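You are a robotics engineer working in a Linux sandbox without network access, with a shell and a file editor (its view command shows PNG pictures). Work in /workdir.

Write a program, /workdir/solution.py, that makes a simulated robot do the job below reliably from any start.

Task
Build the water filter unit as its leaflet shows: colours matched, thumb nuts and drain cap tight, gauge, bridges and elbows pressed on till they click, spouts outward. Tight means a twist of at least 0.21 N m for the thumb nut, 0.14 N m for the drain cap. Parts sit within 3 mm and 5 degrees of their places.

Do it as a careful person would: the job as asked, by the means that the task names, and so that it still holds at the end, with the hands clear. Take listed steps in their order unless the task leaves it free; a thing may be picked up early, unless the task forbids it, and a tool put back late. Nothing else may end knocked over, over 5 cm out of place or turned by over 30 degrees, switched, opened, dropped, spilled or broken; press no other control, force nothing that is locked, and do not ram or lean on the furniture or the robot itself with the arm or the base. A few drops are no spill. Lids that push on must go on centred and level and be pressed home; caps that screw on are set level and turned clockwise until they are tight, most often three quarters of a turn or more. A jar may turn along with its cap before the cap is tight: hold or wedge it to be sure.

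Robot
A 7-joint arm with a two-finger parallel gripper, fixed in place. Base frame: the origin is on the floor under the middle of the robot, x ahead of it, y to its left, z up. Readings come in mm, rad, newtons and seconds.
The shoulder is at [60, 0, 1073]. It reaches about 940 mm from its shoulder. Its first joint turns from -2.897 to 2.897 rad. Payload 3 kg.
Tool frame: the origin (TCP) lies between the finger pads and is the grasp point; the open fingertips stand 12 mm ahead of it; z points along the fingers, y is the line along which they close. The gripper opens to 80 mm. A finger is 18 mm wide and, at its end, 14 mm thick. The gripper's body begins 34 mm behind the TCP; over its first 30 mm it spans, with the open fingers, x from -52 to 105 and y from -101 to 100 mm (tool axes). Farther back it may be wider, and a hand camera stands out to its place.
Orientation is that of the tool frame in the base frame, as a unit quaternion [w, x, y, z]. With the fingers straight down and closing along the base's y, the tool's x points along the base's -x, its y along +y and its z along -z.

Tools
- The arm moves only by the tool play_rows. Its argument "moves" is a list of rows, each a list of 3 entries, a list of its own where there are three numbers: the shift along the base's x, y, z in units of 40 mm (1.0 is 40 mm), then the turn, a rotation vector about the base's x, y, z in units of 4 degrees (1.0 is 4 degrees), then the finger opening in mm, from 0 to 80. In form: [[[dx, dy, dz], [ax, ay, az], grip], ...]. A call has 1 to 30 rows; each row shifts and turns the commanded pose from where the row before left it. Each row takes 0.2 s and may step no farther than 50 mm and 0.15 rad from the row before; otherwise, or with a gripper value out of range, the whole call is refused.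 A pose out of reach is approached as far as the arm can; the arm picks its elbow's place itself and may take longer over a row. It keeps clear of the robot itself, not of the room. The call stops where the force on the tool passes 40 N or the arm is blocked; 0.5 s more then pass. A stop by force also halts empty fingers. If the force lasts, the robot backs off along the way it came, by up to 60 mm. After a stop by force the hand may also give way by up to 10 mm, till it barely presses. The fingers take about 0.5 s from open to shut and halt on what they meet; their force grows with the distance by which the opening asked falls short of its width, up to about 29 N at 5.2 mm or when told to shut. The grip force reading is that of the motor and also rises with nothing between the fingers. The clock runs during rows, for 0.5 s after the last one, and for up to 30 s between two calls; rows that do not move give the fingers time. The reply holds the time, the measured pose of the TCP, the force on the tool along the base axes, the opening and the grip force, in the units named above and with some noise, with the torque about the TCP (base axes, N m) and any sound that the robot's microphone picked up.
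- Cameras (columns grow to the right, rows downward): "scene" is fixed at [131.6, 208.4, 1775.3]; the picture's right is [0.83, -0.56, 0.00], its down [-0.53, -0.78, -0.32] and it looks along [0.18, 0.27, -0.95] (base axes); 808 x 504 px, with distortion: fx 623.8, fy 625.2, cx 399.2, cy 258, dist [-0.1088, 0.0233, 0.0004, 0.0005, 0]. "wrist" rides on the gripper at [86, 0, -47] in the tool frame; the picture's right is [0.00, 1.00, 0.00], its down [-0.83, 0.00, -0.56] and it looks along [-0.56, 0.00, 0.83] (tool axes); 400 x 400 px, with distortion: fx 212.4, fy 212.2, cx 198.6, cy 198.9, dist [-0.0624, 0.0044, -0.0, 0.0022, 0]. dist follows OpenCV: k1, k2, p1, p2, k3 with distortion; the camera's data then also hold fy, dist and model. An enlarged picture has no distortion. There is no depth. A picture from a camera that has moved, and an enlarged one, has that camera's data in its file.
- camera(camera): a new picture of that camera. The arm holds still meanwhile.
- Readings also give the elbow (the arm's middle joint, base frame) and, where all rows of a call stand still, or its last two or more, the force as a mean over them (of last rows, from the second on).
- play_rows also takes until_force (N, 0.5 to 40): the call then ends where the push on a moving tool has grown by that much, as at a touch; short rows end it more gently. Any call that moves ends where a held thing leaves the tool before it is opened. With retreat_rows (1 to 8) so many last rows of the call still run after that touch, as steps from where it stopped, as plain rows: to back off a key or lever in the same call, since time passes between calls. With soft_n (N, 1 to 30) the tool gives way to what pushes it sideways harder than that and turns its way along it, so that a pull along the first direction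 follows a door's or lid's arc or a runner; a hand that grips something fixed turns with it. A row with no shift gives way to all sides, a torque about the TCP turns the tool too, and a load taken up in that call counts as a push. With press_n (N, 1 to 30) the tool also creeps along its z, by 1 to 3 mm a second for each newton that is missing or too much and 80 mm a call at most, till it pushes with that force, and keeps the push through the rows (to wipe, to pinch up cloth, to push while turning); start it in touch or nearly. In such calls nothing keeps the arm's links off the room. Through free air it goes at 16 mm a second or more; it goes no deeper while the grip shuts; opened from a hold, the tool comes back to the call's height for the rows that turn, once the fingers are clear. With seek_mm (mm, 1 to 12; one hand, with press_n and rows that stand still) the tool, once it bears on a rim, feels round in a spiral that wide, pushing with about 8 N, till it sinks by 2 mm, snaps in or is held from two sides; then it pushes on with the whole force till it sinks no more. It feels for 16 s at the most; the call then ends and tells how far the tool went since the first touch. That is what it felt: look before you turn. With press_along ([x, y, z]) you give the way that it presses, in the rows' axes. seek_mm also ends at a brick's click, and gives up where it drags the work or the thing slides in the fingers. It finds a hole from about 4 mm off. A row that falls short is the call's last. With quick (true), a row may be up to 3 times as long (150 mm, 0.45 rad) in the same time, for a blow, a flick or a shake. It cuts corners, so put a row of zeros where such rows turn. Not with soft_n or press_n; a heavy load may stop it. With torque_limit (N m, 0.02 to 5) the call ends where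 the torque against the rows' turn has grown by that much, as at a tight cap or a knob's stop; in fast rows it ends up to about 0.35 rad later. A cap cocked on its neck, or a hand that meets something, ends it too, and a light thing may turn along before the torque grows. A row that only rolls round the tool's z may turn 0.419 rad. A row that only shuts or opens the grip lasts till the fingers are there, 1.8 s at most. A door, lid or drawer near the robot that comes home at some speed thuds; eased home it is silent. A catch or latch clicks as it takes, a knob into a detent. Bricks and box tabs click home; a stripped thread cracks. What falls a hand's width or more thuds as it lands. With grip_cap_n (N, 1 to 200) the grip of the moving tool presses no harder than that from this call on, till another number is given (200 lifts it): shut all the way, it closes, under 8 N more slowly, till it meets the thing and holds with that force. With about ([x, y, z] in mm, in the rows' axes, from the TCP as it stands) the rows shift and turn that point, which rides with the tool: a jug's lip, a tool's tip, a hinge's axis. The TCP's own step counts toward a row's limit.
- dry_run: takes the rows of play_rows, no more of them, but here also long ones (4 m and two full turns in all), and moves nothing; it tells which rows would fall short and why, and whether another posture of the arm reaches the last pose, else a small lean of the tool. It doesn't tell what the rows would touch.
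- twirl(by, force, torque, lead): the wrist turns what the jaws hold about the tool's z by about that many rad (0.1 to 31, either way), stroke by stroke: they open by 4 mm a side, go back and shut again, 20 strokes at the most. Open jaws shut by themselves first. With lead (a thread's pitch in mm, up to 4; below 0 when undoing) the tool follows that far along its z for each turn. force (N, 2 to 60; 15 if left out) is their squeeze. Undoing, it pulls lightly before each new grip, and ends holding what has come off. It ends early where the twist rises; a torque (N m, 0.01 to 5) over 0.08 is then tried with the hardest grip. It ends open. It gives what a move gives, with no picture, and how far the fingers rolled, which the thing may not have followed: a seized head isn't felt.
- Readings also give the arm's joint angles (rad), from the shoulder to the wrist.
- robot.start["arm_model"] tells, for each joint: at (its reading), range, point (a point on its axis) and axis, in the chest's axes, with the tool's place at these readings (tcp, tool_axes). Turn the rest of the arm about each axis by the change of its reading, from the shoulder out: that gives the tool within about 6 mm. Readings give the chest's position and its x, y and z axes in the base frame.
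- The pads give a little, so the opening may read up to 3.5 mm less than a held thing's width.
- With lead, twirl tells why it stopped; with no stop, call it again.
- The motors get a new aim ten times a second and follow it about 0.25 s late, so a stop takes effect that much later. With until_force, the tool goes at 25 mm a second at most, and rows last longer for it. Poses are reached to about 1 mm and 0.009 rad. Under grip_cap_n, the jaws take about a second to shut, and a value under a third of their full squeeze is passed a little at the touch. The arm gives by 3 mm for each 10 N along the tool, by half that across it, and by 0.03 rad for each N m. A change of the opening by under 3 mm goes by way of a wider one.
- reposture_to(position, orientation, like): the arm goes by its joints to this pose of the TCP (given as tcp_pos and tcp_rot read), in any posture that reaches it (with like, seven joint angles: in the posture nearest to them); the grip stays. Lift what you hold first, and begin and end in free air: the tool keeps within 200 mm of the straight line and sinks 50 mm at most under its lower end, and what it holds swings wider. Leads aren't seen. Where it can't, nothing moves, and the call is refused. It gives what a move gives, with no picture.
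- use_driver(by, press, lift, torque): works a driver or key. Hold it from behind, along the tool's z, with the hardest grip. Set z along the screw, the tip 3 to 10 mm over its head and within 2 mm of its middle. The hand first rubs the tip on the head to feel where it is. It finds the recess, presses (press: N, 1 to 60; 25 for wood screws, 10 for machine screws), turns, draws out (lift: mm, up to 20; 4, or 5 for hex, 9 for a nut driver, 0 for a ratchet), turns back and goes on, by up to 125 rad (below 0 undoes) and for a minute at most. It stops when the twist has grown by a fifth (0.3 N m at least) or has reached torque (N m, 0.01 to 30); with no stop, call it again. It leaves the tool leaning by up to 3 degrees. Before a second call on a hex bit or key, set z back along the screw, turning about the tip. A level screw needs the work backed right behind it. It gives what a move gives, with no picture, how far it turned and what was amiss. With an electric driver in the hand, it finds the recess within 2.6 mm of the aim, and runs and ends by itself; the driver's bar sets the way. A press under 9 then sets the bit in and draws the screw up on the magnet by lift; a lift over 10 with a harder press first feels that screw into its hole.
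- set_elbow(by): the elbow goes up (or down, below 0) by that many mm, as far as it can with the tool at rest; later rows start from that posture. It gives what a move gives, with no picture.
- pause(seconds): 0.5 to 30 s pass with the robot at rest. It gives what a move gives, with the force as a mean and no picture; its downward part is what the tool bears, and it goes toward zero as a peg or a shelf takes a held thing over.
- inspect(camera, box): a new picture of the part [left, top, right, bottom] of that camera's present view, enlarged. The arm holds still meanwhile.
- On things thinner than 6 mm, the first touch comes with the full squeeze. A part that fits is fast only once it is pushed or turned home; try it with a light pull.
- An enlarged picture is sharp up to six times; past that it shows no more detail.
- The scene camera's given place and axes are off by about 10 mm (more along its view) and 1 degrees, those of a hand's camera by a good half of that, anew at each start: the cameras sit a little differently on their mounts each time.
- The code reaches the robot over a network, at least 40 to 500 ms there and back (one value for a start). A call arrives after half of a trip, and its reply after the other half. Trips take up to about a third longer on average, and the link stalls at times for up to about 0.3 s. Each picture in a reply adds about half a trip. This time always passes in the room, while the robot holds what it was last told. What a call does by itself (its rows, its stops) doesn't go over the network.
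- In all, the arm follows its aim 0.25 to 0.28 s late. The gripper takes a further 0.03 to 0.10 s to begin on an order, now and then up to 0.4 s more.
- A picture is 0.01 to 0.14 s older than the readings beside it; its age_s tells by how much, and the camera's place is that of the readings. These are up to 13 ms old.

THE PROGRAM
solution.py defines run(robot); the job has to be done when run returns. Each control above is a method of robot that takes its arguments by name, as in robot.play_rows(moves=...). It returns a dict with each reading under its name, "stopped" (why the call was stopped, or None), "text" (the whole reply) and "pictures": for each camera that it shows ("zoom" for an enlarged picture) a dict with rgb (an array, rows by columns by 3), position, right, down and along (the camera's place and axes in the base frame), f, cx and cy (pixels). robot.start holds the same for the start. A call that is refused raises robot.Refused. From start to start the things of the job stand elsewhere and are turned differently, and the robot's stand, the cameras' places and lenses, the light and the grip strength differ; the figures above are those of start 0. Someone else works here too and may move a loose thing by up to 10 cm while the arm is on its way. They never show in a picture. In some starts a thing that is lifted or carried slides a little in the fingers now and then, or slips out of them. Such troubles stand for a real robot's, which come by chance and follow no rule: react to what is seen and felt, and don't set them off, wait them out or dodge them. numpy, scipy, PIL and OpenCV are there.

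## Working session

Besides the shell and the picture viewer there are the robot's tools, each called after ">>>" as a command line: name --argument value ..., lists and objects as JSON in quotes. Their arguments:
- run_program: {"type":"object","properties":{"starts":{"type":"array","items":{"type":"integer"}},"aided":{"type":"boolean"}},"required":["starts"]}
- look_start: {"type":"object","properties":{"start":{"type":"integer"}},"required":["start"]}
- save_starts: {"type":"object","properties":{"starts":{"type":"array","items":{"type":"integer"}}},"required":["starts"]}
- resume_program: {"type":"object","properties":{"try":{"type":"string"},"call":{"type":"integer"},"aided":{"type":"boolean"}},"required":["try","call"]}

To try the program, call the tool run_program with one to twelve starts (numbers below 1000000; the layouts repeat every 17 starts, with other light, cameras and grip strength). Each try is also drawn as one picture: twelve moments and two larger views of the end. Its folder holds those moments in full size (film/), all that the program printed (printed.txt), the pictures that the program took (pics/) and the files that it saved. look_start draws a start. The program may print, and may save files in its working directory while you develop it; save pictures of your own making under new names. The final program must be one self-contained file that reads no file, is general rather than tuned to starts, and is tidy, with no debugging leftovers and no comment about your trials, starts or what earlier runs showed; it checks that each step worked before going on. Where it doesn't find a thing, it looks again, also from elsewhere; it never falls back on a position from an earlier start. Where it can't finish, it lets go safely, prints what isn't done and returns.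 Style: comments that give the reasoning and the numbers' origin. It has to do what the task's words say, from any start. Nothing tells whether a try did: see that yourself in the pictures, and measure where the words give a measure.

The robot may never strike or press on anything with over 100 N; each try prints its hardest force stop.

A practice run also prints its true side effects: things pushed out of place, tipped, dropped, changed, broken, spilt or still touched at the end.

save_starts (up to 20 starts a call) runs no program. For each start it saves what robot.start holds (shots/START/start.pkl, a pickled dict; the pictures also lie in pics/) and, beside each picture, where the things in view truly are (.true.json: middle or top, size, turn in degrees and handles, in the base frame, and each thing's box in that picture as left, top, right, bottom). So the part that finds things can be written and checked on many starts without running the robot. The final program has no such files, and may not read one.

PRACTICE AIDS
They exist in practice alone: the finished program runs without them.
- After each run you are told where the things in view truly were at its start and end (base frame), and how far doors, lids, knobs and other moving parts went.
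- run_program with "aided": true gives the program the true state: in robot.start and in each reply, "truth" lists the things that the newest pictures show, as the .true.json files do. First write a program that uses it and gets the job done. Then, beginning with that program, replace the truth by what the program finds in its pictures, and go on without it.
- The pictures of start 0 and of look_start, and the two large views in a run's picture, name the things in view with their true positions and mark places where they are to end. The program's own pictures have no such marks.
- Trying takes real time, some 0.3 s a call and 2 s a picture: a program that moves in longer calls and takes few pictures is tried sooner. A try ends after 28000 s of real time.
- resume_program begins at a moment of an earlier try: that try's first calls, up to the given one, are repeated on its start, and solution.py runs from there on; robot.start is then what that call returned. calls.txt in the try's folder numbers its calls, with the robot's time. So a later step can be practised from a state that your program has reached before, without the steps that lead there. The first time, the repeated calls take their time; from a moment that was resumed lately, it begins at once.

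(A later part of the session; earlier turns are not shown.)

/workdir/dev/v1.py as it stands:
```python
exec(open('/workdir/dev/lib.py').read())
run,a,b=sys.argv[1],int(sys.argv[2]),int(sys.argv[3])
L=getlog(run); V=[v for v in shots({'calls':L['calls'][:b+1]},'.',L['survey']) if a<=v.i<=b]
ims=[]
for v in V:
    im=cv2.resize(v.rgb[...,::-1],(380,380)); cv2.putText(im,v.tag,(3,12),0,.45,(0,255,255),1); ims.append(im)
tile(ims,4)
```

```bash
cd /workdir && export OMP_NUM_THREADS=1 && cat src/50_sight.py src/51_find.py; python3 dev/v1.py 035_start45 1089 1108
```

```text
# ---------------------------------------------------------------- seeing

class Eyes:
    """Takes pictures and corrects what the robot says of the hand camera's place."""

    def __init__(self, robot, arm):
        self.robot, self.arm = robot, arm
        self.lens = View(robot.start["pictures"]["wrist"])
        self.mount = arm.pose.inv() @ self.lens.given
        self.offset, self.fix = np.zeros(3), np.zeros(6)
        self.gain = np.ones(3, np.float32)

    def develop(self, picture):
        view = View({**picture, "position": picture["position"] - self.offset}, self.fix)
        view.tool = self.arm.pose
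        view.hiders = placed(finger_solids(self.arm.width), view.tool, hide=True)
        view.balance(self.gain)
        return view

    def wide(self):
        self.arm.rest()
        return self.develop(self.robot.camera(camera="wrist")["pictures"]["wrist"])

    def zoom(self, points, margin):
        """An enlarged picture of these points and margin mm about them; 68 px is the sharpest."""
        self.arm.rest()
        camera = (self.arm.pose @ self.mount).nudged(self.fix)
        points = np.atleast_2d(points)
        uv = self.lens.project(points, camera)
        depth = max(((points - camera.p) @ camera.R[:, 2]).min(), 30)
        size = self.lens.size.min()
        half = np.clip(np.ptp(uv, axis=0).max() / 2 + margin * self.lens.f[0] / depth, 34, size / 2)
        middle = np.clip((uv.min(0) + uv.max(0)) / 2, half, size - half)
        box = [int(a) for a in (*(middle - half), *(middle + half))]
        return self.develop(self.robot.inspect(camera="wrist", box=box)["pictures"]["zoom"])

    def scene(self):
        view = View(self.robot.camera(camera="scene")["pictures"]["scene"])
        view.balance()
        return view

    def pose_for(self, point, axes, z):
        """The tool's pose with these axes and at the level z whose camera looks straight at the point."""
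        along = axes @ self.mount.R[:, 2]
        place = point - axes @ self.mount.p
        return Pose(place + along * (z - place[2]) / along[2], axes)

    def calibrate(self, views, base):
        """Fits the camera's mount and the base's pose to many views of the two labels."""
        # The camera's given place and the TCP's reading differ by a steady mm or so.
        slopes = np.vstack([np.hstack([v.tool.R, np.eye(3)]) for v in views] + [0.1 * np.eye(6)[3:]])
        apart = np.concatenate([v.given.p - v.tool.p for v in views] + [np.zeros(3)])
        self.mount.p, self.offset = np.split(np.linalg.lstsq(slopes, apart, rcond=None)[0], 2)
        seen = []
        for view in views:
            view.given = view.given.shifted(-self.offset)
            for spot, label in zip(LABEL_SPOTS, LABELS):
                places, areas = blobs(view, label.colour, base(spot)[2])
                miss = np.linalg.norm(places - base(spot), axis=1) + 1e3 * (abs(areas - 520) > 200)
                if miss.min(initial=1e3) < 30:
                    seen.append((view, spot, view.project(places[miss.argmin()])))
        if len(seen) < 6:
            raise Setback("the base's labels were seen too seldom")

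        def pose_of(x):
            return base.nudged([*x[:3], 0, 0, x[3]])

        def camera_of(view, x):
            return view.given.nudged(x[4:])

        def misses(x):
            return np.concatenate([x / prior] + [
                (view.project(pose_of(x)(spot), camera_of(view, x)) - uv) / view.px_per_mm(base(spot))
                for view, spot, uv in seen])

        prior = np.array([20, 20, 20, 0.1, 6, 6, 6, 0.012, 0.012, 0.012])
        x = least_squares(misses, np.zeros(10), x_scale=prior, loss="soft_l1").x
        x, share = fit(views, BASE.solids, ("red", "blue"), pose_of, x, prior, (3, 1.5, 1, 1),
                       camera_of=camera_of)
        if share < 0.55:
            raise Setback("the views of the base's labels disagree")
        self.fix = x[4:]
        return pose_of(x)


def blobs(view, colour, z, free=1):
    """The middles and areas of this paint's patches, taken to lie at the level z."""
    mask = (view.paint(colour) > 0.5).astype(np.uint8) & free
    _, _, stats, middles = cv2.connectedComponentsWithStats(mask)
    keep = stats[1:, cv2.CC_STAT_AREA] >= 4
    places = view.on_level(middles[1:][keep], z)
    scale = np.array([view.px_per_mm(p) for p in places])
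    return places, stats[1:, cv2.CC_STAT_AREA][keep] / scale ** 2


def between_marks(red, blue, z):
    """The frame at the level z midway between a red mark and a blue one, with x toward the blue."""
    return Pose.flat(*(red + blue)[:2] / 2, z, heading(blue - red))


def labelled(red, blue, level):
    """The base's pose, given where its labels are."""
    return between_marks(red, blue, level) @ Pose(-LABEL_SPOTS.mean(0) * [1, 1, 0])


def painted(view, points, colours):
    """The share of the points that show one of these paints."""
    uv = view.project(points)
    return np.mean(view.inside(uv) * np.max([likeness(view.sample(uv[None]), colour) for colour in colours], 0))


def find_base(views, level):
    """A red and a blue label the right way apart on a dark plate, before the sockets; None if there is no such pair."""
    reds, blues = ([p for view in views for p, area in zip(*blobs(view, label.colour, level + PLATE_TOP))
                    if 120 < area < 900 and painted(view, p + 9 * circle(16), [label.colour]) > 0.25]
                   for label in LABELS)
    plate = np.vstack([grid(np.linspace(-110, 110, 12), [-45, -30, -15, 0], PLATE_TOP),
                       *(spot + 20 * circle(12) for spot in LABEL_SPOTS)])
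    # The base scores from 1.1, once it is built up, to 1.7; other pairs mostly less than 0.9.
    best, most = None, 0.95
    for red, blue in itertools.product(reds, blues):
        misfit = abs(np.linalg.norm(blue - red) / np.ptp(LABEL_SPOTS[:, 0]) - 1)
        if misfit > 0.08:
            continue
        pose, dark = labelled(red, blue, level), np.zeros(len(plate), bool)
        for view in views:
            uv = view.project(pose(plate))
            rgb = view.sample(uv[None])[0]
            dark |= view.inside(uv) & (rgb.max(1) < 0.85 * view.grey) & (np.ptp(rgb, axis=1) < 0.3 * rgb.max(1))
        sockets = max(painted(view, pose(np.vstack(SOCKET_RIMS)), HUES.keys() & CARTRIDGES) for view in views)
        if dark.mean() + sockets - 3 * misfit > most:
            best, most = pose, dark.mean() + sockets - 3 * misfit
    return best
# ---------------------------------------------------------------- finding the parts

SURE = 0.62  # real parts score about 0.7 to 1, look-alikes in the leaflet or in shadows less


def contrast(view, thing, free):
    """How much more of the thing's paints there is within their outlines than around (up to 1).

    Only the free pixels count; None if too little of the thing is in sight.
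    """
    paints, solids = [paint for paint in thing.kind.paints if paint in PAINTS], thing.solids
    uv = view.project(np.vstack([s.points for s in solids if s.colour in paints]))
    if view.inside(uv).mean() < 0.6:
        return None
    model = np.zeros(free.shape, np.uint8)
    # The cameras look down, so higher pieces cover lower ones.
    for solid in sorted(solids, key=lambda s: s.points[:, 2].max()):
        view.fill(model, solid, 1 + (*paints, solid.colour).index(solid.colour))
    rim = 2 * int(5 * view.px_per_mm(thing.pose.p)) + 1
    shares = []
    for i, paint in enumerate(paints):
        want = (model == i + 1).astype(np.uint8)
        within = cv2.erode(want, cv2.getStructuringElement(cv2.MORPH_CROSS, (3, 3)))
        around = (cv2.dilate(want, np.ones((rim, rim))) - want) & free & (model == 0)
        if np.count_nonzero(within & free) > max(0.6 * np.count_nonzero(within), 8):
            shares.append(cv2.mean(view.paint(paint), within & free)[0] - cv2.mean(view.paint(paint), around)[0])
    return np.mean(shares) if shares else None


class Search:
    """Looks for things on a level in a set of pictures, past the things that are already known.

    Given a search in earlier pictures, it discounts the look-alikes that these show as well.
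    """

    def __init__(self, views, known, level, paints=(), before=None):
        # What lies under the level can't hide a thing, but its paint could be taken for the thing's.
        similar = {*paints, *(["orange", "brass", "yellow"] if {"orange", "brass", "yellow"} & {*paints} else [])}
        self.hiders = [solid for thing in known for solid in thing.hiders
                       if solid.points[:, 2].max() > level + 3 or solid.colour in similar & {*HUES, "black"}]
        self.free = {view: 1 - view.cover(self.hiders + view.hiders) for view in views}
        self.centre, self.level, self.before = known[0].pose.p, level, before

    def ratings(self, thing, views=None):
        """The contrast of the thing in each view that has it in sight, the best first."""
        rated = {view: contrast(view, thing, self.free[view]) for view in views or self.free}
        return dict(sorted((pair for pair in rated.items() if pair[1] is not None), key=lambda pair: -pair[1]))

    def score(self, thing):
        """Unknown things hide it in some views, so the better ones count. None if it is out of sight."""
        shares = list(self.ratings(thing).values())
        return np.percentile(shares, 60) if shares else None

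    def novelty(self, thing):
        old = self.before and self.before.score(thing)
        return (self.score(thing) or 0) - max(old or 0, 0)

    def best(self, things, views=None):
        """The one of several poses at a place that looks most like the pictures."""
        # A view that loses sight of a pose says nothing for or against it.
        firsts = self.ratings(things[0], views or list(self.ratings(things[0]))[:4])
        return max(things, key=lambda thing: sum({**firsts, **self.ratings(thing, firsts)}.values()))

    def climbed(self, thing):
        """The thing slid on its level for as long as its score rises."""
        views = list(self.ratings(thing))
        for step in (8, 8, 8, 4, 4):
            near = [Thing(thing.kind, thing.pose.shifted(by)) for by in step * grid([0, -1, 1], [0, -1, 1], 0)]
            thing = self.best(near, views[::len(views) // 6 + 1])
        return thing

    def refined(self, thing, reaches, tilt=0.0):
        """The thing moved until it fits, and the share of outline that does.

        It slides and turns on its level; given a spread of tilt, it is free in all ways.
        """
        def pose_of(x):
            return Pose.about(thing.middle, x[3:]).shifted(x[:3]) @ thing.pose

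        views = list(self.ratings(thing))[:6] or list(self.free)
        x, share = fit(views, thing.kind.solids, thing.kind.paints, pose_of, np.zeros(6),
                       np.array([30, 30, 50 * tilt, tilt, tilt, 0.5 * bool(thing.period)]), reaches, self.hiders)
        return Thing(thing.kind, pose_of(x)), share

    def closest(self, thing, reaches=(7, 4, 2, 1)):
        """The same from all yaws for a standing elbow, as only its outline tells which way it points."""
        yaws = np.arange(0, 360, 30) * DEG if thing.kind in ELBOWS.values() and thing.stands else [0]
        fits = [self.refined(Thing(thing.kind, thing.pose @ Pose.flat(0, 0, 0, yaw)), reaches) for yaw in yaws]
        return max(fits, key=lambda found: found[1])

    def agreement(self, places, colour, size):
        """For a square grid of places 5 mm apart, how well the views agree on a patch of this paint and size."""
        votes, seen = np.zeros((2, *places.shape[:2]))
        for view, free in self.free.items():
            uv = view.project(places)
            shown = view.inside(uv)
            u, v = uv[shown].round().astype(int).T
            votes[shown] += free[v, u] * view.paint(colour)[v, u]
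            seen[shown] += free[v, u]
        votes, seen = (ndimage.gaussian_filter(counts, size / 3 / 5) for counts in (votes, seen))
        return votes / (seen + 0.5) - (self.before.agreement(places, colour, size) if self.before else 0)

    def patches(self, colour, z, size):
        """The middles of such patches at the level z."""
        cells = np.arange(-560, 561, 5)
        places = grid(cells + self.centre[0], cells + self.centre[1], z).reshape(len(cells), -1, 3)
        agreement = self.agreement(places, colour, size)
        return places[(agreement == ndimage.maximum_filter(agreement, 5)) & (agreement > 0.15)]

    def crossing(self, colour, near):
        """The point where the lines of sight to this paint's nearest patch meet, in a list, if there are two."""
        across, eyes = [], []
        for view, free in self.free.items():
            places, areas = blobs(view, colour, near[2], free)
            miss = np.linalg.norm(places - near, axis=1) + 1e3 * (areas < 60)
            if miss.min(initial=1e3) < 60:
                ray = unit(places[miss.argmin()] - view.pose.p)
                across.append(np.eye(3) - np.outer(ray, ray))
                eyes.append(across[-1] @ view.pose.p)
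        return [np.linalg.lstsq(np.vstack(across), np.concatenate(eyes), rcond=None)[0]] if eyes[1:] else []

    def posed(self, rough, levels):
        """How a thing that may have tumbled lies, and the merit of that guess: about 1.4 at best.

        It mostly rests on one of the levels; propped up by something, it can lie anyhow.
        """
        kind, starts, options = rough.kind, [rough], []
        for rest in kind.rests:
            point = np.append(rough.middle[:2], levels[0] + kind.mark(rest)[1][2])
            things = kind.turned(rest, point, rough.pose.yaw)
            # The head's two bands have already told its yaw.
            starts.append(self.climbed(things[0] if kind is HEAD else self.best(things)))
        for tilt in np.arange(0, max(kind.falls) + 1, 45) * DEG:
            rolls = np.arange(0, kind.period * (0 < tilt < 3) or 0.1, 45.1 * DEG)
            rests = [Pose(R=turn([tilt, 0, 0]) @ turn(roll * UP)) for roll in rolls]
            starts += [self.best([thing for rest in rests for thing in kind.turned(rest, point)])
                       for point in self.crossing(kind.mark(rests[0])[0], rough.middle)]
        # The paint of a round thing looks the same end for end; only the outline tells.
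        starts += [Thing(kind, Pose.about(start.pose(kind.centre(kind.paints[0])), np.pi * UP) @ start.pose)
                   for start in starts if start.period and not kind.period]
        for start in starts:
            free, _ = self.refined(start, (9, 6, 4, 2), 0.2)
            for thing, doubt in ((free, 0.15), (free.settled(levels), 0)):
                thing, share = self.refined(thing, (2, 1))
                options.append((thing, share + 0.5 * (self.score(thing) or 0) - doubt - 0.04 * (not thing.stands)))
        thing, merit = max(options, key=lambda option: option[1])
        # The cap's outline is much the same either way up.
        if kind is CAP and not thing.period:
            thing.pose = kind.rests[-1 if self.hollow(thing) else 0].shifted([*thing.middle[:2], thing.bottom])
        return thing, merit

    def hollow(self, thing):
        """Whether the middle of the thing's upper face is darker than the rest, as a bore 12 mm wide is."""
        rings = np.multiply.outer([3, 9], circle(16)) + [*thing.middle[:2], thing.top]
        return np.median([np.divide(*view.sample(view.project(rings)).mean((1, 2))) for view in self.free]) < 0.87

    def guesses(self, kind, rest):
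        """Groups of things in that pose of rest; each group stands for one place where one may be."""
        paint, middle = kind.mark(rest)
        if kind is HEAD:
            reds, blues = (self.patches(colour, self.level + 2 * middle[2], 25) for colour in ("red", "blue"))
            return [[Thing(kind, between_marks(red, blue, self.level + middle[2]) @ rest.shifted(-middle))]
                    for red, blue in itertools.product(reds, blues) if abs(np.linalg.norm(blue - red) - 230) < 15]
        # A standing cartridge shows the side of its band, which lies up to its radius off its axis.
        offsets = (0, -14, 14) if kind in CARTRIDGES.values() and not rest.tilt else 0
        return [[thing for by in grid(offsets, offsets, 0) for thing in kind.turned(rest, place + by)]
                for place in self.patches(paint, self.level + middle[2], max(kind.width, 24))]

    def find(self, kind, rests, allowed):
        """The things of this kind at allowed places, with their scores, the best first."""
        rough = [self.best(things) for rest in rests for things in self.guesses(kind, rest)
                 if allowed(things[0].middle)]
        kept = []
        for thing in sorted(rough, key=self.novelty, reverse=True)[:kind.count + 7]:
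            thing, share = self.closest(self.climbed(thing), (7, 5, 3))
            # The right paint in the wrong outline is no part.
            if all(np.linalg.norm(thing.middle - other.middle) > 20 for _, other in kept):
                kept.append((min(self.novelty(thing), share + 0.1), thing))
            if sum(score > SURE + 0.1 for score, _ in kept) == kind.count:
                break
        return sorted(kept, key=lambda pair: -pair[0])
```

View /workdir/dev/t.png

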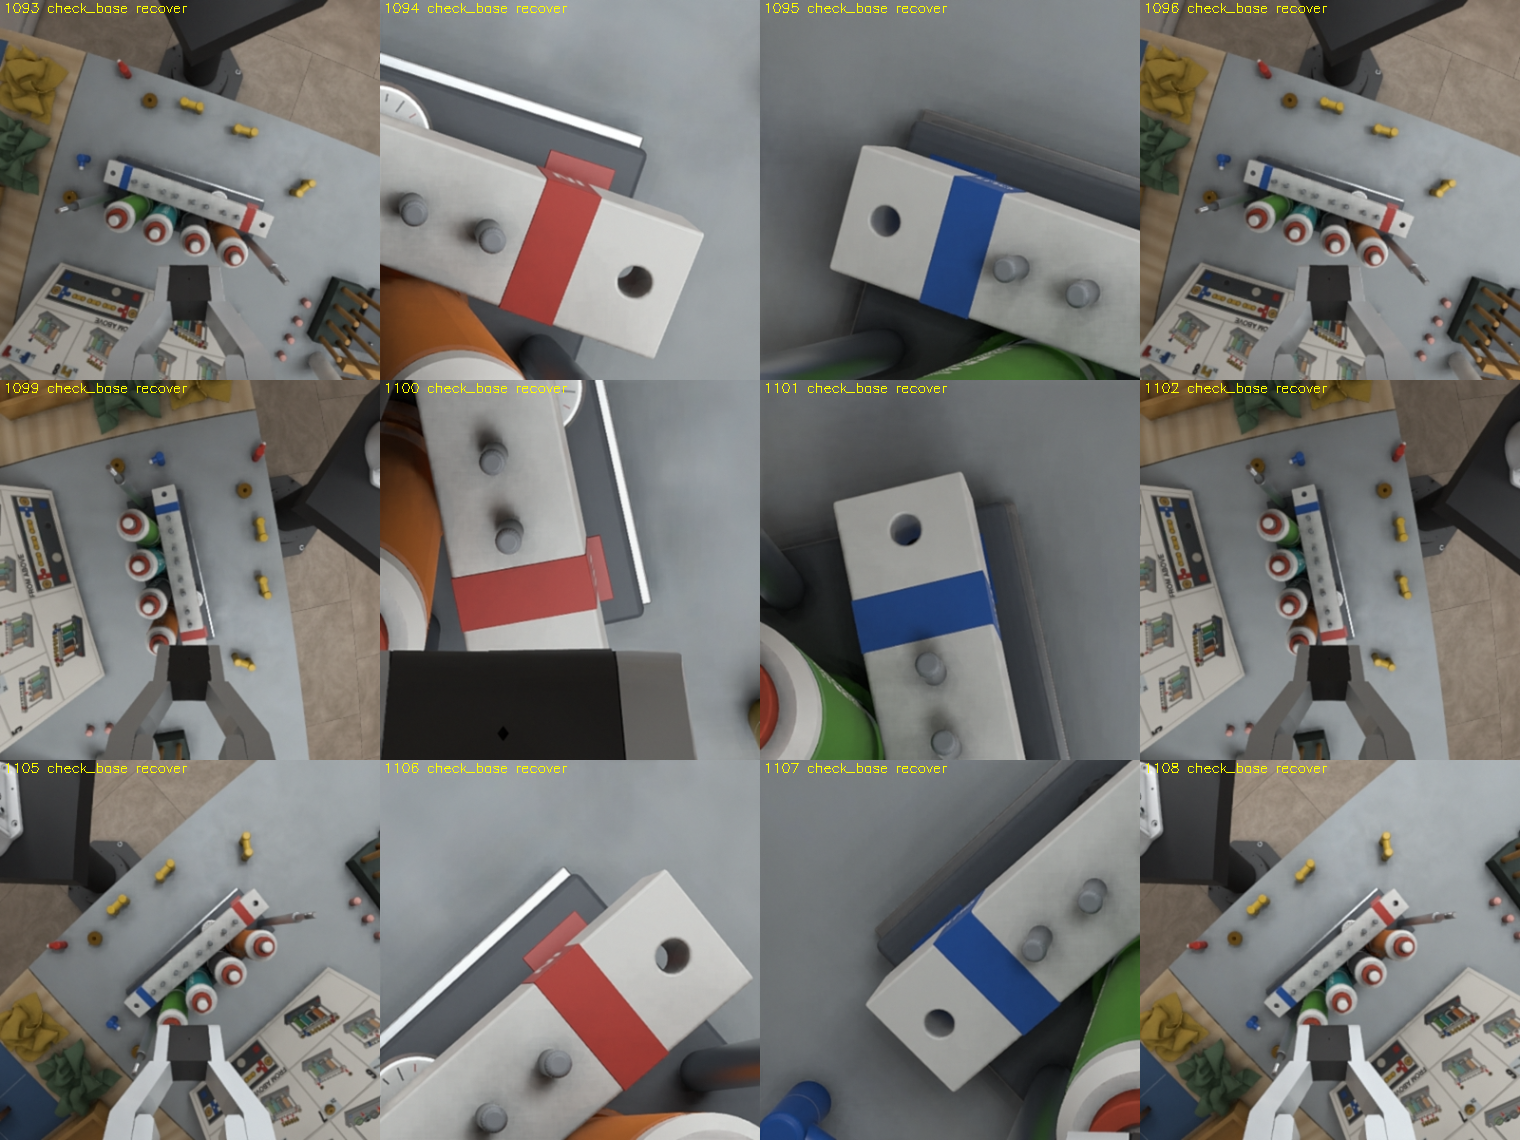

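```bash
cd /workdir && cat dev/q16.py dev/ed.py dev/rs.py; cat src/62_grips.py
```

```text
exec(open('/workdir/dev/bm.py').read().split("\nif __name__")[0])
for c in cases(sys.argv[1:]):
    b,P,steps=setup(c); th=b.loose[-1]; Bi=b.base.pose.inv(); print(c['s'],c['n'],th.kind.name,'axis',(Bi.R@th.pose.R[:,2]),'take',P.taking(th).cost,'alone',P.taking(th,P.movable(th)).cost,'right',P.righting(th,P.movable(th)).cost)
    fixed=b.columns([th,*P.movable(th)]); s0=Planner.stroke
    def st(self,thing,moved,starts,way,columns,grip=None):
        r=s0(self,thing,moved,starts,way,columns,grip); k=(round(heading(Bi.R@way)/DEG),round(np.linalg.norm(way)))
        LOG[k]=min(LOG.get(k,(9,9)),(round(float(r.cost),1),round(float(self.move(Thing(thing.kind,moved),None,columns).cost),1) if r.cost<9 else 0)); return r
    Planner.stroke=st
    for pusher in ('tips','rake','drag'):
        LOG={}
        for L in (45,75,105,150): P.strokes(th,fixed,pusher,L)
        print('  ',pusher,len(LOG),{k:v for k,v in LOG.items() if v[0]<9}, sorted({k[0] for k in LOG}))
    Planner.stroke=s0
def sub(f,a,b,n=1):
    f='/workdir/src/'+f if '/' not in f else f
    s=open(f).read(); assert a in s,(f,a); open(f,'w').write(s.replace(a,b,n))
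def between(f,a,b,new):
    f='/workdir/src/'+f if '/' not in f else f
    s=open(f).read(); i=s.index(a); j=s.index(b,i) if b else len(s); open(f,'w').write(s[:i]+new+s[j:])
# rs.py run: makes that run's checkpoints the ones to resume from, and lists their call numbers
import pickle,glob,sys,shutil
d=glob.glob('/workdir/runs/%s*'%sys.argv[1])[0]; shutil.copy(d+'/marks.pkl','/workdir/dev/resume.pkl')
L=pickle.load(open(d+'/log.pkl','rb')); pickle.dump({k:L[k] for k in ('before','first')},open('/workdir/dev/resume_before.pkl','wb')); n=len(L['calls'])-1; total=int(open(d+'/calls.txt').read().strip().split('\n')[-1].split()[0])
print(d,'offset',total-n,[(D['call'],D['call']+total-n) for D in pickle.load(open(d+'/marks.pkl','rb'))])
# ---------------------------------------------------------------- choosing grips

RELEASE = 9.0  # how much wider than a part the fingers open to let it go, or to take it in a tight place
AWKWARD = 1.3  # from this cost on, a part is better moved to an open place first
# What pushes a part comes down so far behind it, and skims the ground at this height.
RUN_UP, SKIM = 7.0, 3.0
RAKE_RADIUS = 22.0  # of a cartridge's foot
SPOT_YAWS = np.arange(0, 360, 20) * DEG


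@dataclass(eq=False)
class Grip:
    """The tool's pose in a part's frame, the width between the pads and how insecure that is."""
    pose: Pose
    width: float
    cost: float


@dataclass
class Reach:
    """A pose of the tool, the arm's posture there and how awkward that is."""
    tool: Pose = None
    q: np.ndarray = None
    opening: float = 0
    cost: float = 0
    off: Pose = None  # how the tool stands off its grip; as the fingers shut, they sweep or swivel the part in


@dataclass
class Stroke:
    """A push on a thing with the foot of a cartridge in that grip or, with none, with the shut fingertips."""
    thing: Thing = None
    moved: Pose = None
    way: np.ndarray = None  # how far the tool goes from its start
    grip: Grip = None
    start: Reach = None
    balls: np.ndarray = None  # the room that the arm, the cartridge and the thing pass through
    cost: float = np.inf


@dataclass
class Move:
    """A way to take a thing to its seat or, with no step, to a free place on the bench, maybe after a stroke."""
    thing: Thing
    grip: Grip = None
    pick: Reach = None
    place: Reach = None
    cost: float = np.inf
    step: Step = None
    stroke: Stroke = None

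    def __bool__(self):
        return bool(self.cost < np.inf)

    @property
    def goal(self):
        return self.place.tool @ self.grip.pose.inv()


def cheapest(options):
    return min(options, key=lambda option: option.cost)


def by_cost(moves):
    """The possible ones of the moves, the best first."""
    return sorted(filter(None, moves), key=lambda move: move.cost)


def first(moves):
    return next(filter(None, moves), Move(None))


def distinct(items, key):
    """The first of the items for each value of the key."""
    firsts = {}
    for item in items:
        firsts.setdefault(key(item), item)
    return list(firsts.values())


@lru_cache
def spins(period):
    """The turns about its axis after which a part looks the same."""
    return [Pose.flat(0, 0, 0, yaw) for yaw in np.arange(0, 2 * np.pi - 1e-6, period or 5 * DEG)]


def alike(thing, period):
    """The poses that differ from the thing's by a turn about its upright axis."""
    return [thing.pose @ spin for spin in spins(period)] if thing.stands else [thing.pose]


def slant(tool):
    return tool.R[2, 0].round(2)


def sole(lean):
    """How high the TCP is when the fingers' lowest corner is a good mm over the ground."""
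    return FINGERTIP * np.cos(lean) + 9 * np.sin(abs(lean)) + 1.3


def touch(kind, grip, x=0):
    """The length of the line on which the pads bear; they span 18 mm in x and reach from -8 to 12 in z."""
    line = grip.inv()(grid(x, 0, np.arange(*kind.waist, 0.5)))
    return np.sum((np.abs(line[:, 0]) < 9) & (np.abs(line[:, 2] - 2) < 10)) / 2


@lru_cache
def standing_grips(kind, upright):
    """The ways to hold a standing part, the best first.

    The flat pads keep a part as it stood, so the hand may lean, which lengthens its reach.
    """
    options = []
    for lean, height, (yaw, x, width, floor), side, short in itertools.product(
            np.array([0] if upright else [0, -10, 10, -20, 20, -30, 30, -40, 40, -50]) * DEG, kind.grips,
            [(0, 0, kind.width, 0), *kind.spans], (0, np.pi) if kind.period > np.pi else (0,),
            (0,) if kind.period or upright else (0, 6)):
        pose = Pose((x - short * np.sign(lean), 0, max(height, floor + sole(lean))), hand_axes(yaw + side, lean))
        # An elbow's spout should be on the camera's side, where its yaw shows.
        hidden = kind in ELBOWS.values() and not yaw + side
        if touch(kind, pose, x) >= 4 and (lean or not short):
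            unusual = 0.15 * (height > kind.grips[0]) + 0.05 * short + 0.4 * bool(yaw or x or hidden)
            frail = 0.2 * ramp(touch(kind, pose, x), 6, 4) + AWKWARD * bool(floor)
            options.append(Grip(pose, width, 0.6 * lean ** 2 + unusual + frail))
    return sorted(options, key=lambda grip: grip.cost)


@lru_cache
def lowest_hand(lean):
    """The tool's lowest pose at that lean over the level 0."""
    R = hand_axes(0, lean)
    return Pose(UP * max(sole(lean), 7 - np.min(HAND_BALLS[:, :3] @ R[2] - HAND_BALLS[:, 3])), R)


@lru_cache(32)
def fallen_grips(kind, pose):
    """The ways to hold a part as it lies, closing along one of its axes, the best first."""
    corners, axis, options = pose(kind.corners), pose.R[:, 2], []
    if kind.period:
        lines = pose.R.T
    elif Thing(kind, pose).period:
        lines = [unit(np.cross(axis, UP)), axis]
    else:
        lines = [turn(yaw * UP)[0] for yaw in np.arange(0, 180, 30) * DEG]
    heights = {kind.grips[0], *np.linspace(*kind.waist, 3 + int(np.ptp(kind.waist) / 50))[1:-1]}
    # The hand can roll round a cartridge till the lower finger is a mm over the ground.
    ways = [(0, 0), (5, 0)] + [(0, -18 * DEG), (0, 18 * DEG)] * (kind in CARTRIDGES.values())
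    for line, side, lean, height, (short, roll) in itertools.product(
            [line for line in lines if abs(line[2]) < 0.8], (-np.pi / 2, np.pi / 2),
            np.array([-50, -45, -40, -30, -15, 0, 10, 20, 25, 30]) * DEG, heights, ways):
        R, p = turn(roll * axis) @ hand_axes(heading(line) + side, lean), pose([0, 0, height])
        across = (corners - p) @ R[:, 1]
        p += R[:, 1] * (across.min() + across.max()) / 2 - short * R[:, 2]
        if roll:
            p += 8 * turn(roll * axis) @ UP
        else:
            p[2] = max(p[2], corners[:, 2].min() + lowest_hand(lean).p[2])
        grip = pose.inv() @ Pose(p, R)
        # The palm begins 34 mm behind the TCP.
        if np.ptp(across) < 55 and touch(kind, grip) >= 4 and grip.inv()(kind.corners)[:, 2].min() > -31:
            cost = 0.2 * lean ** 2 + 0.02 * short + 2 * abs(roll) + abs(line[2]) + 0.3 * ramp(touch(kind, grip), 12, 4)
            options.append(Grip(grip, np.ptp(across), cost))
    return sorted(options, key=lambda grip: grip.cost)


@lru_cache(32)
def turnings(kind, pose, tilt):
    """The moves that bring a fallen part to rest at that tilt by leaning the hand, the best first.

    They end over the origin, as if the part had fallen toward x. The bench lets the lean change by
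    80 degrees or so; the part drops and tips the rest of the way by itself.
    """
    foot, moves = kind.corners[kind.corners[:, 2] < 1, 1].max(), []
    totter = 0.2 if tilt else 0.7 * np.arctan(2 * foot / kind.corners[:, 2].max())
    rests = [rest for rest in kind.rests if abs(rest.tilt - tilt) < 0.1]
    for grip, lean, rest in itertools.product(fallen_grips(kind, pose), np.arange(-65, 51, 5) * DEG, rests):
        turned = lowest_hand(lean) @ grip.pose.inv()
        miss = np.arccos(np.clip(turned.R[2] @ rest.R[2], -1, 1)) if kind.period else abs(turned.tilt - tilt)
        if miss < (0.6 if tilt else totter):
            yaw = turned.yaw - np.pi / 2 if kind.period and tilt > 3 else heading(turned.R[:, 2])
            thing = Thing(kind, Pose.flat(0, 0, 0, -yaw) @ turned)
            drop = max(thing.bottom, 0)
            if drop < 20:
                tool = thing.pose.shifted(-np.append(thing.middle[:2], thing.bottom - drop)) @ grip.pose
                moves.append(Move(None, grip, None, Reach(tool), grip.cost + 0.8 * (miss / totter) ** 2 + 0.05 * drop))
    return by_cost(moves)


def rake_starts(thing, along, grip):
    """The tool's poses, and their costs, that have the foot of a cartridge in this grip just behind the thing."""
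    behind = thing.middle - along * (np.max((thing.middle - thing.corners) @ along) + RAKE_RADIUS + RUN_UP)
    # A slanting cartridge reaches further, but the raised side of its foot would pass over a low part.
    for yaw, tilt in grid(np.arange(0, 360, 15), [0, -15, 15]) * DEG:
        R = turn(yaw * UP) @ turn([0, -tilt, 0])
        height = thing.bottom + SKIM + RAKE_RADIUS * np.sin(abs(tilt))
        if height - RAKE_RADIUS * R[:, 2] @ along < thing.top - 3.4:
            yield Pose(behind + R[:, 2] * (height - behind[2]) / R[2, 2], R) @ grip.pose, grip.cost + 0.2 * bool(tilt)


def tip_starts(thing, along, levels):
    """The same for the shut fingertips, at these levels and with a flat side toward the thing."""
    for yaw, lean, level in grid(np.arange(4) * np.pi / 2, np.array([0, -20, 20, -40, 40]) * DEG, levels):
        R = hand_axes(heading(along) + yaw, lean)
        p = np.append((thing.middle - FINGERTIP * R[:, 2])[:2], level + sole(lean)) - np.outer(range(120), along)
        free = gaps(in_frames(finger_balls(0), p, R[None]), columns_of(thing.kind, thing.pose)) > RUN_UP
        yield Pose(p[free.argmax()], R), 0.6 * lean ** 2 + 0.3 * (level > levels[0])


def drag_starts(thing, along):
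    """The same for the shut fingertips on top of the thing, to draw it along by their friction."""
    for yaw, lean, ahead in grid(np.arange(0, 360, 30) * DEG, np.array([0, -20, 20, -40, 40, -50]) * DEG, [0, 7]):
        R = hand_axes(heading(along) + yaw, lean)
        p = thing.middle + ahead * along - R @ [9 * np.sign(-R[2, 0].round(3)), 0, FINGERTIP]
        yield Pose((*p[:2], thing.top + sole(lean)), R), 0.6 * lean ** 2 + 0.03 * ahead


class Planner:
    """Decides which part is moved next, and finds grips with room at both ends of its way."""

    def __init__(self, pilot):
        self.pilot, self.bench = pilot, pilot.bench
        self.checked, self.known, self.detours = set(), {}, 0
        self.reserved = []  # pairs of a thing that is being freed and balls for the room that this needs

    def balls(self, reach):
        return self.pilot.balls(reach.q[None], reach.opening)[0]

    def reach(self, poses, grip, opening, columns, span=0, off=Pose(), extra=0):
        """The least awkward way to hold a part so in one of these poses, with span more to either side.

        extra holds a cost to add for each pose.
        """
        tools = [pose @ grip.pose @ off for pose in poses]
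        q, cost = self.pilot.rate(tools, opening, columns)
        cost = extra + np.max([np.roll(cost, by) for by in range(-span, span + 1)], 0)
        i = cost.argmin()
        return Reach(tools[i], q[i], opening, cost[i], off)

    def recalled(self, work, columns, *question):
        """What work gives, worked out only once for as long as the situation stays the same."""
        key = (hash(columns.tobytes()), self.bench.furniture, len(self.pilot.spurned), *question)
            self.known[key] = work()

    def pick(self, thing, grip, columns, limit=np.inf):
        """Wide open fingers are safest; in tight places they open less, or come down off centre or askew."""
        best, ways = Reach(cost=np.inf), [(0, 2 * RELEASE, 0, 0), (0.15, RELEASE, 0, 0)]
        # Only squat parts slide without tipping; a lying one swivels, but takes up more of the opening.
        sweep = {HEAD: 8, GAUGE: 16, NUT: 20, CAP: 20, RING: 20}.get(thing.kind)
        for side in (-1, 1):
            if not thing.stands:
                ways += [(0.8, 18, 0, side * 15 * DEG), (1.4, 28, 0, side * 32 * DEG)]
            elif sweep:
                ways += [(0.6, RELEASE + 2 * sweep, side * sweep, 0)]
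        for cost, more, sweep, skew in sorted(ways):
            if cost < min(best.cost - 0.05, limit):
                off = Pose((0, sweep, 0), turn(skew * (thing.pose @ grip.pose).R[2]))
                reach = self.recalled(
                    lambda: self.reach(alike(thing, thing.kind.period), grip, grip.width + more, columns, off=off),
                    columns, thing.pose, grip, more, sweep, skew)
                best = cheapest([best, replace(reach, cost=reach.cost + cost)])
        return best

    def move(self, thing, goals, columns, step=None, limit=np.inf):
        """The best way to bring the thing to one of the goals, or with none, just to take it."""
        kind, best, screwed = thing.kind, Move(thing), bool(step and thing.kind.twist)
        for grip in standing_grips(kind, screwed or kind is HEAD) if thing.stands else fallen_grips(kind, thing.pose):
            spare = min(best.cost - 0.1, limit) - grip.cost
            if spare <= 0:
                break
            pick = self.pick(thing, grip, columns, spare)
            if pick.cost < spare:
                # Screwing takes strokes of 60 degrees at least.
                place = self.reach(goals, grip, grip.width + RELEASE, columns, 6 * screwed) if goals else Reach()
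                best = cheapest([best, Move(thing, grip, pick, place, grip.cost + pick.cost + place.cost, step)])
        return best

    def taking(self, thing, without=()):
        return self.move(thing, None, self.bench.columns([thing, *without]))
< truncated lines 305-349 >
...st, taking = thing.kind, Move(thing), self.taking(thing)
        if kind is HEAD or not taking:
            return best
        if not thing.stands:
            return self.righting(thing)
        columns, period = self.bench.columns([thing]), min(kind.period, np.pi)
        options = (Thing(kind, Pose.flat(*place, yaw)) for place in self.free_places(thing)
                   for yaw in np.arange(0, period or 0.1, 30 * DEG) + self.bench.base.pose.yaw)
        options = (moved for moved in options if self.spares_reserved(thing, moved))
        for moved in itertools.islice(options, 48 if period else 12):
            cost = self.later(moved, steps, [thing], AWKWARD - 0.2)
            if cost < AWKWARD - 0.2:
                move = self.move(thing, alike(moved, period), columns, limit=best.cost - cost)
                best = cheapest([best, replace(move, cost=move.cost + cost)])
                if best.cost < taking.cost + 0.6:
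                    break
        return best

    def spots(self, columns):
        """Frames on the bench where a part may be let tumble, and a cost for what is near each, or for the edge."""
        balls = self.places(30)
        places = [(place, 0.4 * ramp(room, 55, 32) + 0.4 * ramp(self.bench.inset(place), 30, 0))
                  for place, room in zip(balls[:, 0, :3], self.pilot.room(balls, columns, 55)) if room > 32]
        return ([Pose.flat(*place, yaw) for place, _ in places for yaw in SPOT_YAWS],
                np.repeat([cost for _, cost in places], len(SPOT_YAWS)))

    def landings(self, moves, spots, extra, columns):
        """The turning moves, each ending at the spot that suits it best."""
        places = {}
        for move in moves:
            key = (move.place.tool.R.round(2) + 0).tobytes(), (move.place.tool.p.round() + 0).tobytes()
            if key not in places:
                places[key] = self.reach([spot @ move.goal for spot in spots], move.grip, move.grip.width + RELEASE,
                                         columns, extra=extra)
            yield replace(move, place=places[key], cost=move.cost + places[key].cost)

    def outlook(self, kind, tilt, spots, columns):
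        """For each spot, how awkward it would be to turn a part on that lay there at that tilt."""
        lying = Thing(kind, Pose(R=turn([0, 0, np.pi / 2]) @ turn([tilt, 0, 0])))
        lying.pose = lying.pose.shifted(-np.append(lying.middle[:2], lying.bottom))
        moves = distinct(turnings(kind, lying.pose, tilt - np.pi / 2),
                         lambda move: (slant(lying.pose @ move.grip.pose), slant(move.place.tool)))
        moves, costs = by_cost(self.landings(moves, spots, 0, columns)), np.full(len(spots), np.inf)
        for move in distinct(moves, lambda move: slant(lying.pose @ move.grip.pose)):
            tools = [spot @ lying.pose @ move.grip.pose for spot in spots]
            costs = np.minimum(costs, move.cost / 2 + self.pilot.rate(tools, move.grip.width + 2 * RELEASE, columns)[1])
        costs[self.pilot.room(in_frames(lying.rim, *stacked(spots)), columns, 9) < 8] = np.inf
        # It lands a little off, so the yaws next to the chosen one count as well.
        worst = ndimage.maximum_filter1d(costs.reshape(-1, len(SPOT_YAWS)), 3, mode="wrap").ravel()
        return (costs + np.minimum(worst, 3)) / 2

    def righting(self, thing, without=()):
        """A move that stands a fallen part on a free place, or lays it where the next one gets further."""
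        kind, columns = thing.kind, self.bench.columns([thing, *without])
        spots, extra = self.spots(columns)
        for tilt in (0, np.pi / 2, np.pi) * bool(spots):
            moves = [replace(move, thing=thing, pick=pick, cost=move.cost + pick.cost)
                     for move in turnings(kind, thing.pose, tilt) for pick in [self.pick(thing, move.grip, columns)]]
            moves = distinct(by_cost(moves), lambda move: (move.place.tool.R.round(1) + 0).tobytes())[:12]
            outlook = self.outlook(kind, tilt, spots, columns) if moves and tilt else 0
            for move in by_cost(self.landings(moves, spots, extra + outlook, columns)):
                return move
            # If it lies well and only lacks a place to land, it waits till the bench is emptier.
            if tilt and moves and moves[0].cost < 3:
                break
        return Move(thing)

    def putting_down(self, thing, grip):
        """Where the part in the hand can be put: on the bench where it came from, or else on a free place."""
        origin = np.append(thing.middle[:2], thing.bottom)
        for place in itertools.chain([origin] * int(origin[2] < self.bench.level + 4), self.free_places(thing)):
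            poses = alike(Thing(thing.kind, thing.pose.shifted(place - origin)), min(thing.kind.period, np.pi))
            reach = self.reach(poses, grip, grip.width + RELEASE, self.bench.columns())
            if reach.cost < AWKWARD and all(np.linalg.norm(reach.tool.p - pose.p) > 25 for pose in self.pilot.spurned):
                return Move(thing, grip, reach, reach, reach.cost)
        raise Setback(f"no place to put the {thing.kind.name} down")

    def unblocking(self, thing, steps, attempt=None):
        """A move that clears away a loose part that hinders the attempt, which is mostly to take the thing."""
        def remoteness(other):
            return np.linalg.norm(other.pose.p - thing.pose.p) / (1 + other.kind.waist[1] / 60)

        attempt = attempt or self.taking
        blockers = sorted(self.movable(thing), key=remoteness)[:6]
        freed = attempt(thing, blockers)
        enough = min(attempt(thing).cost - 0.5, freed.cost + 0.5)
        if not freed.cost < enough:
            return Move(thing)
        for blocker in blockers[::-1]:
            fewer = [other for other in blockers if other is not blocker]
            move = attempt(thing, fewer)
            if move.cost < enough:
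                blockers, freed = fewer, move
        self.reserved += [(thing, self.balls(reach)) for reach in (freed.pick, freed.place) if reach.tool]
        return first(self.aside(blocker, steps) for blocker in blockers)

    def movable(self, but):
        """The loose parts that may be set aside; for the head, there is no other place."""
        return [thing for thing in self.bench.loose if thing is not but and thing.kind is not HEAD]

    def stroke(self, thing, moved, starts, way, columns, grip=None):
        """The least awkward of the starts from which the tool can go that way, to bring the thing to moved."""
        pilot, (tools, costs), shares = self.pilot, zip(*starts), np.linspace(0, 1, 5)
        width, rake = (grip.width, grid(0, 0, [5, 35, 65, 95, 120], RAKE_RADIUS)) if grip else (0, NO_LOAD)
        (p, R), (q, cost), best = stacked(tools), pilot.rate(tools, width, columns), Stroke()
        cost += costs + pilot.hand_strain(p, R, width, columns_of(thing.kind, thing.pose))
        for i in np.argsort(cost)[:6]:
            if cost[i] < best.cost:
                places, axes = p[i] + np.outer(shares, way), np.tile(R[i], (len(shares), 1, 1))
                postures, reached = pilot.chain.solve(places, axes, q[i], drift=True)
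                strains = pilot.hand_strain(places, axes, width, columns) + pilot.arm_strain(postures, columns)
                balls = pilot.balls(postures, width)
                if grip:
                    held = in_frames(in_frames(rake, *stacked([grip.pose.inv()]))[0], places, axes)
                    strains, balls = strains + strain(pilot.room(held, columns, 15), (3, 15)), np.hstack([balls, held])
                if reached.all():
                    best = cheapest([best, Stroke(thing, moved, way, grip, Reach(tools[i], q[i]), balls.reshape(-1, 4),
                                                  max(cost[i], costs[i] + strains.max()))])
        return best

    def strokes(self, thing, columns, limit, pusher, length):
        """The strokes of that length after which the thing would cost less than limit to take, the best first."""
        options, yaws = [], np.arange(0, 360, 15) * DEG + self.bench.base.pose.yaw
        # A long part goes straight only along itself or across.
        if np.ptp(thing.rim, axis=0).max() > 80:
            yaws = np.arange(4) * np.pi / 2 + heading(thing.pose.R[:, 0 if thing.kind is HEAD else 2])
        for along in turn(np.outer(yaws, UP))[..., 0]:
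            moved, way = Thing(thing.kind, thing.pose.shifted(length * along)), (length + RUN_UP) * along
            # It may slide along what it lies against, but not into anything.
            track = np.linspace(thing.rim, moved.rim, 6)
            room = self.pilot.room(track, columns, 8)
            if self.bench.inset(moved.middle) < -12 or room.min() < min(room[0] - 1, 3):
                continue
            if pusher == "rake":
                starts = [(rake_starts(thing, along, grip), grip) for grip in standing_grips(CARTRIDGES["black"], False)
                          if grip.cost < 0.33 and not grip.pose.p[0]]
            elif pusher == "drag":
                starts = [(drag_starts(thing, along), None)]
            else:
                # Where something low is behind the part, the fingertips push it near its top.
                starts = [(tip_starts(thing, along, [thing.bottom + 1.5, thing.top - 6]), None)]
            stroke = cheapest(self.stroke(thing, moved.pose, poses, way, columns, grip) for poses, grip in starts)
            if stroke.cost < 2 * AWKWARD:
                freed = (self.tipping(moved, columns) if thing.kind is HEAD and not thing.stands
                         else self.move(moved, None, columns, limit=limit))
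                if freed:
                    options.append(replace(stroke, cost=stroke.cost + freed.cost,
                                           balls=np.vstack([stroke.balls, *track, self.balls(freed.pick)])))
        return sorted(options, key=lambda option: option.cost)

    def pushing(self, thing, steps):
        """A move toward getting a part into the open; behind a post, a cartridge has to lengthen the fingers."""
        if thing in self.rakes():
            return Move(thing)
        fixed = self.bench.columns([thing, *self.movable(thing)])
        pushers = ["tips", "rake", "drag"] if self.rakes() and thing.kind is not HEAD else ["tips", "drag"]
        limits = [AWKWARD - 0.2] + [3 * AWKWARD] * (not self.move(thing, None, fixed))
        return first(self.readying(stroke, steps) for how in itertools.product(limits, pushers, (75, 105, 45))
                     for stroke in self.recalled(lambda: self.strokes(thing, fixed, *how), fixed, thing.pose, how))

    def tipping(self, thing, columns):
        """The move that tips the head from its side back onto its foot."""
        along = -unit(thing.pose.R[:, 2] * [1, 1, 0])
        moved = Thing(HEAD, Pose.flat(*(thing.pose.p + 21 * along)[:2], thing.bottom, thing.pose.yaw))
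        # Pushed near its upper edge, it falls after 20 mm if it doesn't slide; the fingertips rise over its nipples.
        stroke = self.stroke(thing, moved.pose, tip_starts(thing, along, [thing.top - 9]),
                             (RUN_UP + 33) * along + 11 * UP, columns)
        if stroke.cost == np.inf or self.pilot.room(moved.rim[None], columns, 9) < 2:
            return Move(thing)
        stroke.balls = np.vstack([stroke.balls, moved.rim])
        return Move(thing, None, stroke.start, None, stroke.cost, None, stroke)

    def toppling(self, thing, steps):
        """A move toward that."""
        move = self.tipping(thing, self.bench.columns(self.bench.loose))
        return self.readying(move.stroke, steps) if move else self.pushing(thing, steps)

    def rakes(self):
        return [thing for thing in self.bench.loose if thing.kind in CARTRIDGES.values() and thing.stands]

    def readying(self, stroke, steps):
        """A move that clears a loose part out of the stroke's way or, if there is none, that makes the stroke."""
        in_way = [other for other in self.bench.loose
                  if other is not stroke.thing and gaps(stroke.balls[None], columns_of(other.kind, other.pose)) < 10]
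        self.reserved.append((stroke.thing, stroke.balls))
        if any(other.kind is not HEAD for other in in_way):
            return first(remedy(other, steps) for remedy in (self.aside, self.unblocking) for other in in_way)
        if not stroke.grip:
            return Move(stroke.thing, None, stroke.start, None, stroke.cost, None, stroke)
        return cheapest(Move(rake, stroke.grip, pick, pick, pick.cost, None, stroke) for rake in self.rakes()
                        for pick in [self.pick(rake, stroke.grip, self.bench.columns([rake]))])

    def making_room(self, things, steps):
        """A move that gets one of these things out of a place where it is, or will be, hard to take."""
        costs = {thing: self.later(thing, steps) for thing in things}
        hard = {thing: self.taking(thing).cost for thing in things if costs[thing] > AWKWARD}
        return first(itertools.chain(
            (self.toppling(thing, steps) for thing in hard if thing.kind is HEAD and not thing.stands),
            (self.aside(thing, steps) for thing in hard if hard[thing] < min(AWKWARD, costs[thing] - 0.5)),
            (self.unblocking(thing, steps) for thing in hard if hard[thing] >= AWKWARD),
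            (self.pushing(thing, steps) for thing in hard if hard[thing] > AWKWARD + 0.3),
            (self.aside(thing, steps) for thing in hard if AWKWARD <= hard[thing] < costs[thing] - 0.5),
            (self.unblocking(thing, steps, self.righting) for thing in hard
             if not thing.stands and thing.kind is not HEAD)))

    def building(self, steps):
        """A move toward fitting a part that is due; those at the back go first, as the unit walls them in."""
        bench, due = self.bench, {step.kind: step for step in steps[0][::-1]}
        things = [thing for thing in bench.loose if thing.kind in due]
        moves = [self.fitting(thing, due[thing.kind], bench.columns([thing])) for thing in things if thing.stands]
        moves.sort(key=lambda move: move.cost - 0.001 * bench.base.pose.inv()(move.thing.middle)[1])
        return first(moves) or first(self.unblocking(thing, steps) for thing in things)

    def next_move(self, steps):
        """steps holds what remains of the leaflet, in groups."""
        # What the growing unit would shut in is first set down in the open. If that takes more
        # moves than there are parts, the bench is too full for it, and building makes room.
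        move = self.detours > 18 and self.building(steps)
        move = move or self.making_room([thing for thing in self.bench.loose if thing not in self.checked], steps)
        self.checked = set() if move else {thing for thing in self.bench.loose if thing.stands}
        move = move or self.building(steps)
        self.detours += 1
        if move.step or not move:
            self.detours, self.reserved = 0, []
        return move
```

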